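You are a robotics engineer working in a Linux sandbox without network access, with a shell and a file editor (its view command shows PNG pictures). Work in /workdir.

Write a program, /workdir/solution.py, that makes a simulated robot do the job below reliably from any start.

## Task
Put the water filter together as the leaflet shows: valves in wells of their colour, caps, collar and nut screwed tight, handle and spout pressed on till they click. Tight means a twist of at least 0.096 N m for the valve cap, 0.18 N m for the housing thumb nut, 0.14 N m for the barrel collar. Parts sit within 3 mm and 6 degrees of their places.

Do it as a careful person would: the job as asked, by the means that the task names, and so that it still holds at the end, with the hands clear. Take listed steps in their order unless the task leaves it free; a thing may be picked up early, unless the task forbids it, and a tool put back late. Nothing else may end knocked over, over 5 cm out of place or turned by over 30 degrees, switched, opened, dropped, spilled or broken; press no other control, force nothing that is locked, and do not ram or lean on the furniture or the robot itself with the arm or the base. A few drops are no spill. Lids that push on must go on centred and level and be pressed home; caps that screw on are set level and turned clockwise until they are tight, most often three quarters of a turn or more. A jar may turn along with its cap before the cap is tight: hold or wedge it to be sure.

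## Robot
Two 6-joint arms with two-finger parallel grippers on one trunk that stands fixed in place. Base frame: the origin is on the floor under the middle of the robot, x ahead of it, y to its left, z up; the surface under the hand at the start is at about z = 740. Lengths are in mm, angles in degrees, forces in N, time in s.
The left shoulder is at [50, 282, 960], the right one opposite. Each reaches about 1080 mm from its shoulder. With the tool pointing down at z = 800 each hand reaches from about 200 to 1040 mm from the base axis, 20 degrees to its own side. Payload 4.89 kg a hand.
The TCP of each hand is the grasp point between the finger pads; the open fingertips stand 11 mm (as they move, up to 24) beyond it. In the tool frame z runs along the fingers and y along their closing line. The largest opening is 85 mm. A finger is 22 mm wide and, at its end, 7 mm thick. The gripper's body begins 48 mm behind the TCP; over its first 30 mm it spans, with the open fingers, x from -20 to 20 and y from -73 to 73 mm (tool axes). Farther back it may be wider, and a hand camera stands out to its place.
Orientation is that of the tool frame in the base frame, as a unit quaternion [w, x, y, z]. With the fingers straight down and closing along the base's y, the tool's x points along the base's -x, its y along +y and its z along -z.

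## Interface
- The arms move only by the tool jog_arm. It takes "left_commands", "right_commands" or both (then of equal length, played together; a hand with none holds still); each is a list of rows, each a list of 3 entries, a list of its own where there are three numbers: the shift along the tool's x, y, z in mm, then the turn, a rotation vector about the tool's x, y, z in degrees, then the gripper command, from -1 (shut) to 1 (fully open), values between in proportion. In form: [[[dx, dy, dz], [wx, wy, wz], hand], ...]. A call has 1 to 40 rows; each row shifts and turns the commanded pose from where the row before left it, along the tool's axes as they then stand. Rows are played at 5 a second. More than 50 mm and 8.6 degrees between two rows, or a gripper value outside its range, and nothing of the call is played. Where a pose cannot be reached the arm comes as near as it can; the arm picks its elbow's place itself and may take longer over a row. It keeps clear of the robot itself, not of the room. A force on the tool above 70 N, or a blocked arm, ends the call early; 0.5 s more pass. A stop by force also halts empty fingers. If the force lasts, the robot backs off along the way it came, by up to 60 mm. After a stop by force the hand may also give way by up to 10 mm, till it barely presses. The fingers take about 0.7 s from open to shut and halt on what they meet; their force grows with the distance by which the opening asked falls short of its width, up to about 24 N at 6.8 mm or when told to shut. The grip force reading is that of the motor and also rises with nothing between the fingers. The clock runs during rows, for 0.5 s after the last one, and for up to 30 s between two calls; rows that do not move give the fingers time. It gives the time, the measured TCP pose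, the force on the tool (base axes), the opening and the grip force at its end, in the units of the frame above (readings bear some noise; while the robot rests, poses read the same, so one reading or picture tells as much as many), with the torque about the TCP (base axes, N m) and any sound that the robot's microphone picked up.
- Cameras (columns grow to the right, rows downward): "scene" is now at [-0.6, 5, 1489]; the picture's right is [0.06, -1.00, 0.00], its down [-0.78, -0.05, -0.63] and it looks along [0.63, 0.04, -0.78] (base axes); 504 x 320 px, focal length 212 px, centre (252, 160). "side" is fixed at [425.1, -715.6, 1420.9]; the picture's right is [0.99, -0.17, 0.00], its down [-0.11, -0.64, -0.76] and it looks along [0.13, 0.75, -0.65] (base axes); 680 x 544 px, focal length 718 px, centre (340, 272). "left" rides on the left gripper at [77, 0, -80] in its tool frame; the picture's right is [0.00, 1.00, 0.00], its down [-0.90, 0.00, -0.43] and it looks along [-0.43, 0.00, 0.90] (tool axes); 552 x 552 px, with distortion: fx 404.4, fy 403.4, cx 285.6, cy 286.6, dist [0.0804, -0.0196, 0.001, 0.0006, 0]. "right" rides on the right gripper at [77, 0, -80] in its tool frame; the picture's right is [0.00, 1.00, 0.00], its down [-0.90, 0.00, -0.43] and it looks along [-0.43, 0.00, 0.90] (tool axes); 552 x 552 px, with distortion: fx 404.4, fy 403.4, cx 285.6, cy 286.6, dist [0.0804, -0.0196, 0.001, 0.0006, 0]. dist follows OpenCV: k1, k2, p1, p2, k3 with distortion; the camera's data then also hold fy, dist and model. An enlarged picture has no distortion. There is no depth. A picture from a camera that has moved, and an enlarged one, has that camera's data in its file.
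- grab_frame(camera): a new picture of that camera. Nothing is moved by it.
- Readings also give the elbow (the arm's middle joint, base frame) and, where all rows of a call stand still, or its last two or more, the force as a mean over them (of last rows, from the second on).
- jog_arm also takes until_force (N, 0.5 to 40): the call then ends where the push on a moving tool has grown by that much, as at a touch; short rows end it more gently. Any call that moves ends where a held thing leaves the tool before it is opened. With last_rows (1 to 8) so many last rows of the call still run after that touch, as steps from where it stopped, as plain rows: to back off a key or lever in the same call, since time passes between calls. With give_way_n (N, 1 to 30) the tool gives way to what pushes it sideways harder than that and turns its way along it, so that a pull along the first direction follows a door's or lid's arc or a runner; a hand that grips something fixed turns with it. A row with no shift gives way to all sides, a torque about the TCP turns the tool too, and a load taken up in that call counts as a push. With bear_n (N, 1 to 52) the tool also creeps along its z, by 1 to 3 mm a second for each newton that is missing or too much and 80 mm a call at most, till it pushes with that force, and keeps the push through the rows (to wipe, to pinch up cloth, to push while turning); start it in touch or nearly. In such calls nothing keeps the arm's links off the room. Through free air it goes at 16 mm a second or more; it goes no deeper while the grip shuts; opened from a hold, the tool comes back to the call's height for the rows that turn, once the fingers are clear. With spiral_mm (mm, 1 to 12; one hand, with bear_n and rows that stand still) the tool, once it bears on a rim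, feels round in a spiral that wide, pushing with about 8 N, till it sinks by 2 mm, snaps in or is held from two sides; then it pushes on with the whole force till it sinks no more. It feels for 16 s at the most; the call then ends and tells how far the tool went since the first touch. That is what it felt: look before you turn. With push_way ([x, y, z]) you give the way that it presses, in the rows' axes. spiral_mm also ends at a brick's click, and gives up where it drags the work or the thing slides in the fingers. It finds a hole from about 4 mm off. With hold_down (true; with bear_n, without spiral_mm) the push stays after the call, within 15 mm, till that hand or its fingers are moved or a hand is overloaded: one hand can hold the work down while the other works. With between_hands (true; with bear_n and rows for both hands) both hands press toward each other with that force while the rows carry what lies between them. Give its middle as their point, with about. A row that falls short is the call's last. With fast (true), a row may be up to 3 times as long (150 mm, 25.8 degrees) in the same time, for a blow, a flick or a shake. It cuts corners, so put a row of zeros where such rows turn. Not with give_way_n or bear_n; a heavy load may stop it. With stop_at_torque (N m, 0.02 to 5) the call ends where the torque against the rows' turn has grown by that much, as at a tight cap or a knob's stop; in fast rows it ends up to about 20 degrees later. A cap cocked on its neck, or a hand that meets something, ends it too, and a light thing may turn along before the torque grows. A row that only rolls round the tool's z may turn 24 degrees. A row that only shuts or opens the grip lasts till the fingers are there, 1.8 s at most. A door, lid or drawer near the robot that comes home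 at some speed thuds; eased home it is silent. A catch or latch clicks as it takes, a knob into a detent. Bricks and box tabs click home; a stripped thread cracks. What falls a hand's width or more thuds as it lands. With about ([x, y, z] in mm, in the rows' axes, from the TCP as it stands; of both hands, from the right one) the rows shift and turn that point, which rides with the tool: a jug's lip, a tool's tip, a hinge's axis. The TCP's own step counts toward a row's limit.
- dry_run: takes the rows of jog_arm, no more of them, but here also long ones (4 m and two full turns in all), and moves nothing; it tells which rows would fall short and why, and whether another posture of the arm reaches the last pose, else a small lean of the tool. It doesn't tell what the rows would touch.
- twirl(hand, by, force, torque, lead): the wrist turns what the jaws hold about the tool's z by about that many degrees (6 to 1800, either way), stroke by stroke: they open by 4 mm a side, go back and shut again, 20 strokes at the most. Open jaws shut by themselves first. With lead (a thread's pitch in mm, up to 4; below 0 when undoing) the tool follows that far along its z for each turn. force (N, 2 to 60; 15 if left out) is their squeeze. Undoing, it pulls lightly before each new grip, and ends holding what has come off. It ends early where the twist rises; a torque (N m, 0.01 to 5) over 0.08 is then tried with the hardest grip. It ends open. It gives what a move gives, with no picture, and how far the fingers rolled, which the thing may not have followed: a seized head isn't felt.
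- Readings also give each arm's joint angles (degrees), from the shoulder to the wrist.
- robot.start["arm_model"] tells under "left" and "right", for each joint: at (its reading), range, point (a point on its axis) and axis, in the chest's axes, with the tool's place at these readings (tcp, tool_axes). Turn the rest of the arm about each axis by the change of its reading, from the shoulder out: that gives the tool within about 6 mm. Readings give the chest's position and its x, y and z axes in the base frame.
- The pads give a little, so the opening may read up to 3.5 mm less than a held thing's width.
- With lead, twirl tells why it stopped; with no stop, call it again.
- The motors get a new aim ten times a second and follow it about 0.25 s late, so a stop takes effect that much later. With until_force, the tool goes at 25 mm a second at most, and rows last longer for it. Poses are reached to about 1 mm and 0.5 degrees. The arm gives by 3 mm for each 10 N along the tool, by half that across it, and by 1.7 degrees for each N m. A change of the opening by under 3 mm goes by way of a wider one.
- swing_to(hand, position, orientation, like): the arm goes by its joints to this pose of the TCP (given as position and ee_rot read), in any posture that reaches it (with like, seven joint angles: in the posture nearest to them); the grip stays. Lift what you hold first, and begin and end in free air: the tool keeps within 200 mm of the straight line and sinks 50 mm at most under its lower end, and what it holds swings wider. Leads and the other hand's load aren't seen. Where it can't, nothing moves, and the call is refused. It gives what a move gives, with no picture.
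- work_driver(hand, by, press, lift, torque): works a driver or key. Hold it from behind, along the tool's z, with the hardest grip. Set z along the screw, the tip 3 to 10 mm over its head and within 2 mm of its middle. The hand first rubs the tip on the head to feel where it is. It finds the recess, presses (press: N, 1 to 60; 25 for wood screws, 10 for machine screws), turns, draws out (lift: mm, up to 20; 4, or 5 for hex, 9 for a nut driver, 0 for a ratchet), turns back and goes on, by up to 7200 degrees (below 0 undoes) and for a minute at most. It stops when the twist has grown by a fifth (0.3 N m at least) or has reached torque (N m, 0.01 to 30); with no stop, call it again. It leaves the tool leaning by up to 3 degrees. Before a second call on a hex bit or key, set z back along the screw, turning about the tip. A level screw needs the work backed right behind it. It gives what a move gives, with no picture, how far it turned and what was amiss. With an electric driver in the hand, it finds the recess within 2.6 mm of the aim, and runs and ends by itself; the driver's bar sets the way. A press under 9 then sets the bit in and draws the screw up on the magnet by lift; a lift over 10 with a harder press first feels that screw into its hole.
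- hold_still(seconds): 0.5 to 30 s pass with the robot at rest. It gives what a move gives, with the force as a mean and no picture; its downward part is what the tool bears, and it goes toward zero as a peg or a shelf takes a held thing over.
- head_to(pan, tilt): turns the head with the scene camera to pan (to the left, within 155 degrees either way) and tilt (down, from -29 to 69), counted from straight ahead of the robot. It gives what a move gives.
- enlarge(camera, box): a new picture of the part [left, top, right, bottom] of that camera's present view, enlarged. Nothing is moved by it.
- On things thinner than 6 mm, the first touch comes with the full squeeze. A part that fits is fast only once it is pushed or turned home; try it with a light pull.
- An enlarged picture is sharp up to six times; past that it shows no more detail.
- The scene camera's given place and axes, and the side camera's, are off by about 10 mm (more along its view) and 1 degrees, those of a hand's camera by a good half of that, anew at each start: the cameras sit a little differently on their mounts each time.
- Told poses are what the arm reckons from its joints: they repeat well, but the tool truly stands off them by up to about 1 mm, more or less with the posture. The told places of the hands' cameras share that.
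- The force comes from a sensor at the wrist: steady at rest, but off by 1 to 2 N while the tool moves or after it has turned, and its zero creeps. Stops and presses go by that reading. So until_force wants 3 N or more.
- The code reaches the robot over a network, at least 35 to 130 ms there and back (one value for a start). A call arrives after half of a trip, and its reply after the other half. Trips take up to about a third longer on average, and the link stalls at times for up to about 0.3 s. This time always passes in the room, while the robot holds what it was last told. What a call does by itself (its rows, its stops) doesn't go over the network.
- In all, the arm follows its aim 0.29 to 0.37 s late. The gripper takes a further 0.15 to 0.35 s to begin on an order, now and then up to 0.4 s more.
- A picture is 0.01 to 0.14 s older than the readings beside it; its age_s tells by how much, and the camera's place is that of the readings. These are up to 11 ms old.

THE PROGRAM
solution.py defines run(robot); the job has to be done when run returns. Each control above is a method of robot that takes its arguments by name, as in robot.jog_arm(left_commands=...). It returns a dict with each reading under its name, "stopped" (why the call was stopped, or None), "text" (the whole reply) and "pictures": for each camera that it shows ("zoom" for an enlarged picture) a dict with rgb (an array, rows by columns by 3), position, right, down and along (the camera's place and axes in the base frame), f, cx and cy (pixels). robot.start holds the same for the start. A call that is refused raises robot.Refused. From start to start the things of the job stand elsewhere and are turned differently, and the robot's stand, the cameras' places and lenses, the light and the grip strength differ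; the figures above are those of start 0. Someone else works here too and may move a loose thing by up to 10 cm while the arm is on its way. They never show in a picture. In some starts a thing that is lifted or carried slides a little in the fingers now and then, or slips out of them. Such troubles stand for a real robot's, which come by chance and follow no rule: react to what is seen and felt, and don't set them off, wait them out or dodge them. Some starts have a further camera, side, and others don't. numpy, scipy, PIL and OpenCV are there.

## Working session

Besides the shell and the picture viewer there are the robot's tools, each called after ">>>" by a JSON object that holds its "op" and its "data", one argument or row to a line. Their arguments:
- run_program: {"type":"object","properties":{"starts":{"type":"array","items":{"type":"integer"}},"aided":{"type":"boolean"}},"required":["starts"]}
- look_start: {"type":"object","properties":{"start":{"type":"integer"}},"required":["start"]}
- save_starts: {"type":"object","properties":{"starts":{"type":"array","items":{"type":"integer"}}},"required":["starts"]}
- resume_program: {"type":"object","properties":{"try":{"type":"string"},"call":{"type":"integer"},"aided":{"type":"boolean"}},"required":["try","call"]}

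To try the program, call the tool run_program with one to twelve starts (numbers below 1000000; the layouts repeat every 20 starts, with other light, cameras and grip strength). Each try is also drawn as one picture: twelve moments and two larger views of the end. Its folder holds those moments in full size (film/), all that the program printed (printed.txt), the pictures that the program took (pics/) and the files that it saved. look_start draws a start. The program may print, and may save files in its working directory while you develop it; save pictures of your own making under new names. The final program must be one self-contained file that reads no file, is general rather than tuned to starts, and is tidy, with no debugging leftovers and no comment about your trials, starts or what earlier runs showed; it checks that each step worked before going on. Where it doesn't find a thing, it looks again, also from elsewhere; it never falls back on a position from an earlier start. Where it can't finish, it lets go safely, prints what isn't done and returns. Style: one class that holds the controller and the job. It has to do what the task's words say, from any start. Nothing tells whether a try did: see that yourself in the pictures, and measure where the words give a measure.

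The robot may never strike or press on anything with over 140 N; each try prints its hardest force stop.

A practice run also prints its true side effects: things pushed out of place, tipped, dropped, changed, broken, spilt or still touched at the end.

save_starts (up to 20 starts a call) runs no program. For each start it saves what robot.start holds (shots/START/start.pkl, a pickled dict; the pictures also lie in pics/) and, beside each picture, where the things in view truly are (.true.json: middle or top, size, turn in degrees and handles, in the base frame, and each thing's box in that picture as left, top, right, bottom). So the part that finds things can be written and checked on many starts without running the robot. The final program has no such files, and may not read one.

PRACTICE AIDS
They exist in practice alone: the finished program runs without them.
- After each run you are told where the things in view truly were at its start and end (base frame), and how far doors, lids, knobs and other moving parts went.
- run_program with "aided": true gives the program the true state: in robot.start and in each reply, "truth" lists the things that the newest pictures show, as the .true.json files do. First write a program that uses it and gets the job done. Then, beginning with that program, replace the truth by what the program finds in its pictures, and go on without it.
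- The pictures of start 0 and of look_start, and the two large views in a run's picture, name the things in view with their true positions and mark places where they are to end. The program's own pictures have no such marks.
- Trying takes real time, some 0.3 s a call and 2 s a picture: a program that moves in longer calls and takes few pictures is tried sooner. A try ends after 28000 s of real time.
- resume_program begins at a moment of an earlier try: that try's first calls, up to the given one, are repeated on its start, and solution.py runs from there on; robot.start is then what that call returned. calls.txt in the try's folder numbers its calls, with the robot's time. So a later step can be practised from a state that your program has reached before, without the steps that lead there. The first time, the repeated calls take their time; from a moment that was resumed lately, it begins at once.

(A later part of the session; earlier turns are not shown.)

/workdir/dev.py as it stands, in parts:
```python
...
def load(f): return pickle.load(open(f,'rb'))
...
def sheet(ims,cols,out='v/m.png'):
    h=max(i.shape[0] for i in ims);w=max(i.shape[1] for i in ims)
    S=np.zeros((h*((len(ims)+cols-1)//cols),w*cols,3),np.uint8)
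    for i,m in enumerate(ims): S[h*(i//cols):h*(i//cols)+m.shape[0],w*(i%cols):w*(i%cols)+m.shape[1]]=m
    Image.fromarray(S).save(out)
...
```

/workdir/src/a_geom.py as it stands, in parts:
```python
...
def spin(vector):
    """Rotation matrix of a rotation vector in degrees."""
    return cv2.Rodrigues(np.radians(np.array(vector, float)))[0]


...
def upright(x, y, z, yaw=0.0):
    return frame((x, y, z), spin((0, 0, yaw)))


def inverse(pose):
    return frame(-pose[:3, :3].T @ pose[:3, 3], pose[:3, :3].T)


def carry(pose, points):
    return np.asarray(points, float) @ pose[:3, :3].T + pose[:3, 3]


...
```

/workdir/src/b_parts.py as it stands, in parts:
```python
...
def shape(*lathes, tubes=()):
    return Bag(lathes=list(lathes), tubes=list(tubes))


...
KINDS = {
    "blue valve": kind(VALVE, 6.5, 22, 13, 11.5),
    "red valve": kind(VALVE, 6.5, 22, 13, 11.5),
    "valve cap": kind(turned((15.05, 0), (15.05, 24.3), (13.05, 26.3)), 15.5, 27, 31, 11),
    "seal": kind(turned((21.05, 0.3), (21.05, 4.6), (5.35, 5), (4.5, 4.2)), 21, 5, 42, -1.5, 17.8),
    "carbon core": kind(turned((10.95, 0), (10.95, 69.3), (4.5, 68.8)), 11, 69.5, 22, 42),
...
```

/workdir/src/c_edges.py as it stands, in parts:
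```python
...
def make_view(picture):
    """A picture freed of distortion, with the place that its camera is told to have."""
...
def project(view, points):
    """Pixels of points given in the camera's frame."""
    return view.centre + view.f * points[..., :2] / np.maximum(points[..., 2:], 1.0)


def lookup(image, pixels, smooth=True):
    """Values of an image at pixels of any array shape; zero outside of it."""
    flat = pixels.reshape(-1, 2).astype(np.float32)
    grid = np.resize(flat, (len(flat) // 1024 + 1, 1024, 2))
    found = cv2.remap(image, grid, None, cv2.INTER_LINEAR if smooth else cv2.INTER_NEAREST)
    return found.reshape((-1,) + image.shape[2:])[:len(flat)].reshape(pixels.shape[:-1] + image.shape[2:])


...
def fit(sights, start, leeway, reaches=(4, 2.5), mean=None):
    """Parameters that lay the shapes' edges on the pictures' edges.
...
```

View /workdir/v/m.png

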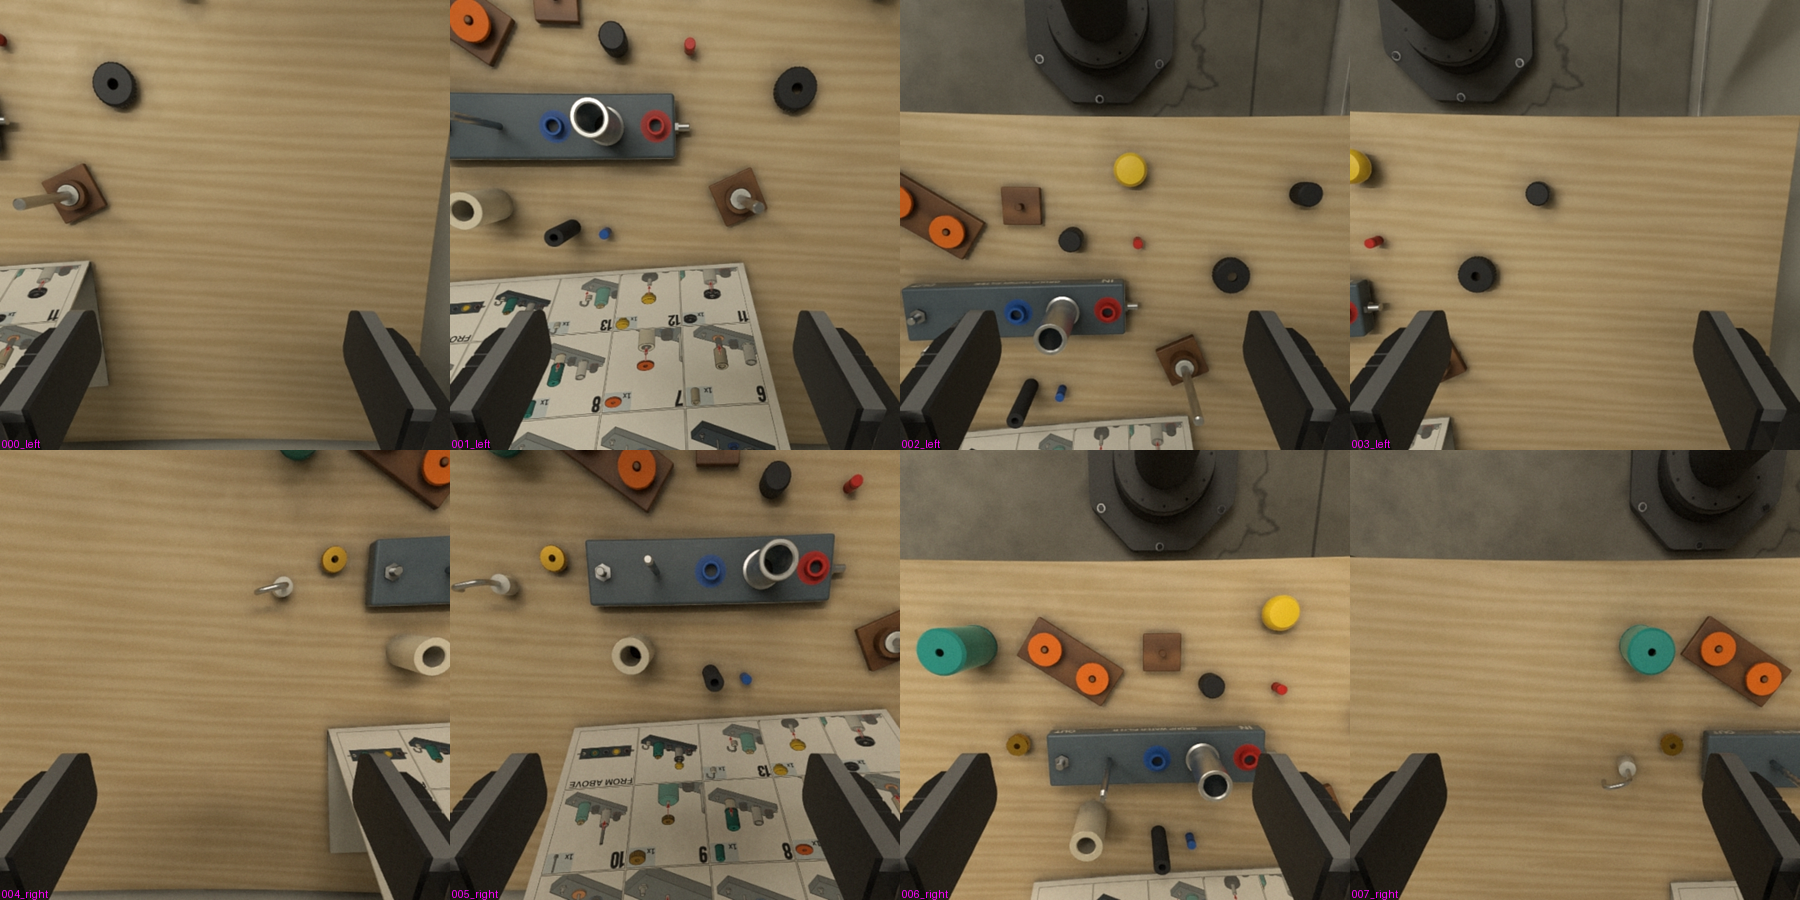

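```bash
cd /workdir && cat > col.py <<'E'
from dev import *
G={};exec(''.join(open(f).read() for f in sorted(glob.glob('src/[abc]_*.py'))),G);globals().update(G)
import collections
acc=collections.defaultdict(list)
def sil(v,S,P):
    m=np.zeros(v.rgb.shape[:2],np.uint8);a=np.linspace(0,6.283,24)
    for x,pr in S.lathes:
        for p,q in zip(pr,pr[1:]):
            pts=np.vstack([np.c_[x+r*np.cos(a),r*np.sin(a),z+0*a] for r,z in(p,q)])
            cv2.fillConvexPoly(m,cv2.convexHull(project(v,carry(P,pts)).round().astype(np.int32)),1)
    return m
for d in sorted(glob.glob('runs/007*')):
    T=load(d+'/truth.pk');row=[]
    for f in sorted(glob.glob(d+'/0*.pkl')):
        p=load(f);v=make_view(p);L=np.log(cv2.GaussianBlur(v.rgb,(0,0),.8)+8)
        C=np.dstack([L[...,0]-L[...,1],L[...,1]-L[...,2],L.max(2)])
        m=(abs(C[...,0]-.2)<.15)&(abs(C[...,1]-.42)<.2)&(C[...,2]>4.2)
        w=np.median(C[m],0);row.append(w);C-=w
        acc['wood'].append(C[m][::50])
        for t in T:
            if t['name'] not in KINDS: continue
            K=KINDS[t['name']];P=np.array([*t['centre'][:2],740+K.foot])
            if t['name']=='spout': P-=13.3*spin((0,0,t['yaw']))[:,0]
            u=project(v,carry(inverse(v.pose),P))
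            if not(40<u[0]<510 and 40<u[1]<350): continue
            r=fit([(v,K.shape,lambda q:inverse(v.pose)@upright(*q))],[*P,t['yaw']],[5,5,.1,2],(14,10,6,4,3))
            s=cv2.erode(sil(v,K.shape,inverse(v.pose)@upright(*r.x)),np.ones((3,3)))>0
            acc[t['name']].append(C[s]);acc['m '+t['name']].append(np.array([[r.match,0,0]]))
    print(d,np.array(row)[[0,1,2,4,5,6]].ravel())
for k,x in sorted(acc.items()):
    x=np.vstack(x);print(f'{k:22}',np.percentile(x,[2,10,50,90,98],axis=0).T.ravel() if k[:2]!='m ' else np.percentile(x[:,0],[2,10,50,90]))
E
python col.py; grep -i -A1 twirl runs/006_start5/printed.txt | cut -c1-420 | head -40
```

```text
runs/007_start0 [0.15 0.32 5.06 0.15 0.31 5.04 0.15 0.32 5.04 0.17 0.34 5.08 0.17 0.33 5.   0.17 0.33 5.19]
runs/007_start11 [0.15 0.29 5.17 0.15 0.28 5.14 0.15 0.29 5.16 0.13 0.28 5.3  0.14 0.28 5.15 0.14 0.28 5.25]
runs/007_start19 [0.12 0.24 4.98 0.12 0.24 4.88 0.11 0.23 4.99 0.11 0.22 5.02 0.21 0.25 4.61 0.13 0.24 4.75]
runs/007_start3 [0.08 0.25 5.11 0.08 0.25 5.15 0.08 0.25 5.23 0.12 0.27 5.16 0.12 0.26 5.19 0.12 0.27 5.22]
runs/007_start7 [0.16 0.3  5.01 0.15 0.29 4.93 0.15 0.28 5.09 0.13 0.28 5.05 0.13 0.27 5.05 0.13 0.27 5.04]
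runs/007_start8 [0.18 0.32 4.97 0.18 0.31 5.04 0.18 0.32 5.11 0.13 0.28 5.07 0.13 0.28 5.08 0.13 0.28 5.1 ]
barrel collar          [-0.15 -0.14 -0.12 -0.05 -0.01 -0.28 -0.26 -0.23 -0.11 -0.04 -2.01 -1.34 -1.13 -0.79 -0.73]
blue valve             [-0.69 -0.61 -0.29 -0.01  0.   -0.81 -0.77 -0.56 -0.03  0.01 -0.97 -0.73 -0.2   0.2   0.4 ]
carbon core            [-0.17 -0.14 -0.09 -0.02  0.01 -0.3  -0.26 -0.19 -0.06 -0.   -2.52 -1.68 -1.24 -0.93 -0.32]
ceramic element        [-0.09 -0.08 -0.04  0.    0.02 -0.16 -0.13 -0.06  0.02  0.04 -1.56 -0.91 -0.11  0.22  0.3 ]
filter housing         [-1.2  -1.14 -0.93 -0.45 -0.28 -0.26 -0.22 -0.19 -0.08 -0.04 -0.86 -0.59 -0.22  0.    0.22]
housing thumb nut      [-0.01  0.01  0.14  0.17  0.23 -0.02  0.02  0.75  0.88  0.98 -1.12 -0.71 -0.39  0.03  0.2 ]
m barrel collar        [0.63 0.63 0.67 0.74]
m blue valve           [0.3  0.34 0.8  0.88]
m carbon core          [0.4  0.47 0.83 0.93]
m ceramic element      [0.23 0.28 0.69 0.75]
m filter housing       [0.52 0.57 0.68 0.79]
m housing thumb nut    [0.22 0.33 0.69 0.79]
m piston               [0.37 0.41 0.62 0.77]
m pump handle          [0.53 0.57 0.77 0.86]
m red valve            [0.32 0.41 0.85 0.9 ]
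m seal                 [0.4  0.55 0.84 1.  ]
m spout                [0.37 0.38 0.74 0.85]
m valve cap            [0.59 0.64 0.72 0.78]
piston                 [-0.13 -0.12 -0.03  0.05  0.19 -0.24 -0.22 -0.11  0.01  0.08 -0.77 -0.52 -0.29  0.08  0.23]
pump handle            [ 0.01  0.02  0.04  0.07  0.09  0.48  0.6   0.92  1.12  1.19 -0.22 -0.02  0.23  0.36  0.54]
red valve              [-0.    0.03  0.67  1.02  1.1  -0.24 -0.16 -0.02  0.04  0.09 -0.68 -0.51 -0.12  0.1   0.16]
seal                   [ 0.23  0.48  0.53  0.56  0.57  0.08  0.45  0.59  0.74  0.82 -0.72 -0.09  0.22  0.31  0.56]
spout                  [-0.13 -0.12 -0.09 -0.01  0.01 -0.22 -0.21 -0.16 -0.02  0.03 -0.66 -0.41 -0.12  0.21  0.28]
valve cap              [-0.15 -0.14 -0.11 -0.03  0.01 -0.27 -0.26 -0.23 -0.06  0.   -1.49 -1.35 -1.13 -0.84 -0.69]
wood                   [-0.03 -0.02  0.    0.02  0.04 -0.05 -0.03 -0.    0.03  0.05 -0.52 -0.2   0.    0.09  0.14]
    twirl 11.1 158.7 [ 0.88 -1.26 70.92] [-0.5, -3.8, -0.4] [0.11, 0.05, 0.11] 44.4 0.0 j6 61.6 ['fingers rolled: 18.0', 'strokes: 2', 'stopped: the twist at the wrist rose to the torque asked for']
    open 160.5 [ 0.27 -1.42 71.42] [-2.2, -1.7, 0.3] [0.05, 0.05, 0.17] 43.2 0.0 j6 61.4 []
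--
    twirl 6.9 199.2 [-123.25    1.6    66.72] [0.7, -1.2, 1.7] [0.18, 0.16, 0.02] 45.1 0.0 j6 -89.9 ['fingers rolled: 60.0', 'strokes: 1']
    twirl 51.1 250.5 [-119.7     0.51  110.92] [0.4, -0.1, 0.3] [0.0, -0.04, 0.0] 85.2 0.1 j6 -6.4 ['stopped: the force on the tool changed by as much as was asked; the commanded pose is now the measured one', 'fingers rolled: 94.0', 'strokes: 2']
    open 252.2 [-120.47    1.05  110.92] [-1.1, -0.4, -1.4] [0.04, -0.17, -0.03] 43.7 0.0 j6 -6.4 []
--
    twirl 93.1 525.8 [ 63.53  -0.01 146.12] [0.0, 0.0, 1.6] [0.02, 0.05, 0.02] 43.9 0.2 j6 28.3 ['fingers rolled: 60.0', 'strokes: 1']
    twirl 90.3 581.4 [ 63.04  -1.79 143.32] [2.8, 0.2, 6.0] [0.07, 0.53, 0.08] 43.9 0.0 j6 -151.4 ['fingers rolled: 900.0', 'strokes: 6']
    twirl 88.6 647.2 [ 63.96  -1.44 141.62] [2.6, 0.3, 5.9] [0.05, 0.52, 0.09] 43.9 0.2 j6 -150.6 ['fingers rolled: 900.0', 'strokes: 6']
    twirl 87.8 685.8 [ 63.28  -1.1  140.82] [2.6, 0.0, 4.6] [0.08, 0.49, 0.05] 43.9 0.0 j6 -59.9 ['fingers rolled: 296.0', 'strokes: 4', 'stopped: the twist at the wrist rose to the torque asked for']
    open 687.6 [ 63.28  -1.1  140.82] [2.4, 0.0, 4.8] [0.08, 0.47, 0.07] 42.0 0.0 j6 -59.9 []
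--
    twirl 74.6 781.7 [-60.55  -0.06 124.02] [1.9, 0.6, 2.9] [-0.06, 0.32, 0.02] 71.5 0.0 j6 17.3 ['fingers rolled: 60.0', 'strokes: 1']
    twirl 71.1 849.3 [-60.43   0.23 120.52] [0.8, -0.2, 1.9] [0.04, 0.17, 0.01] 71.3 0.2 j6 18.3 ['fingers rolled: 900.0', 'strokes: 7']
    twirl 70.8 877.0 [-60.18  -0.68 120.22] [1.1, 0.0, 2.4] [0.01, 0.23, 0.02] 71.3 0.1 j6 14.7 ['fingers rolled: 176.0', 'strokes: 4', 'stopped: the twist at the wrist rose to the torque asked for']
    open 878.5 [-60.18  -0.68 120.22] [1.4, 0.2, 2.7] [-0.02, 0.26, 0.02] 61.2 0.0 j6 14.7 []
```

```bash
cd /workdir && cat > src/d_find.py <<'E'
# ---------------------------------------------------------------- finding things


def tints(view):
    """Log ratios of red to green and of green to blue, and log brightness."""
    logs = np.log(cv2.GaussianBlur(view.rgb, (0, 0), 0.9) + 8)
    return np.dstack([logs[..., 0] - logs[..., 1], logs[..., 1] - logs[..., 2], logs.max(2)])


def wood_tint(view):
    """The commonest brownish tint of a picture."""
    values = tints(view)[::3, ::3].reshape(-1, 3)
    values = values[values[:, 2] >= np.percentile(values[:, 2], 50)]
    counts, reds, greens = np.histogram2d(values[:, 0], values[:, 1], 24, [(0.03, 0.27), (0.18, 0.46)])
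    i, j = np.unravel_index(cv2.blur(counts, (3, 3)).argmax(), counts.shape)
    off = np.abs(values[:, :2] - (reds[i], greens[j])).max(1)
    return np.median(values[off <= off.min() + 0.04], axis=0)


def colours(view, wood):
    """Masks of the colours that the job's things have, judged against the table's wood."""
    red, green, light = np.moveaxis(tints(view) - wood, 2, 0)
    masks = {
        "wood": (np.abs(red - 0.01) < 0.06) & (np.abs(green - 0.01) < 0.08) & (light > -0.9),
        "red": (red > 0.45) & (green < 0.22),
        "orange": (red > 0.36) & (green > 0.28),
        "yellow": (red < 0.33) & (green > 0.35),
        "teal": (red < -0.5) & (green > -0.42),
        "blue": (red < -0.25) & (green < -0.5),
        "black": (np.abs(red + 0.1) < 0.12) & (green < -0.1) & (light < -0.6),
        "pale": (np.abs(red + 0.1) < 0.08) & (green < -0.09) & (light > -0.45),
    }
    return {name: mask.astype(np.uint8) & view.free for name, mask in masks.items()}


E
cat > gm.py <<'E'
from dev import *
G={};exec(''.join(open(f).read() for f in sorted(glob.glob('src/[abcd]_*.py'))),G);globals().update(G)
ims=[];cl=[]
pal=dict(wood=(120,100,60),red=(255,0,0),orange=(255,140,0),yellow=(255,255,0),teal=(0,255,200),blue=(0,0,255),black=(90,0,120),pale=(255,255,255))
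for d in sorted(glob.glob('runs/007*')):
    X,Y=np.meshgrid(np.arange(1100,100,-3.),np.arange(800,-800,-3.),indexing='ij');P=np.dstack([X,Y,0*X+740]);n=0*X;w=0*X
    for f in sorted(glob.glob(d+'/0*.pkl')):
        v=make_view(load(f));C=colours(v,wood_tint(v));u=project(v,carry(inverse(v.pose),P))
        w+=lookup(C['wood'],u,False);n+=lookup(v.free,u,False)
        if '005' in f[-14:]:
            im=np.zeros((552,552,3),np.uint8)
            for k in pal: im[C[k]>0]=pal[k]
            cl+=[cv2.resize(v.rgb.astype(np.uint8),(400,400)),cv2.resize(im,(400,400))]
    ims.append(np.dstack([(w>0)*255,w/np.maximum(n,1)*255,(n>0)*120]).astype(np.uint8))
sheet(ims,3);sheet(cl,4,'v/n.png')
E
python gm.py
```

```text
(no output)
```

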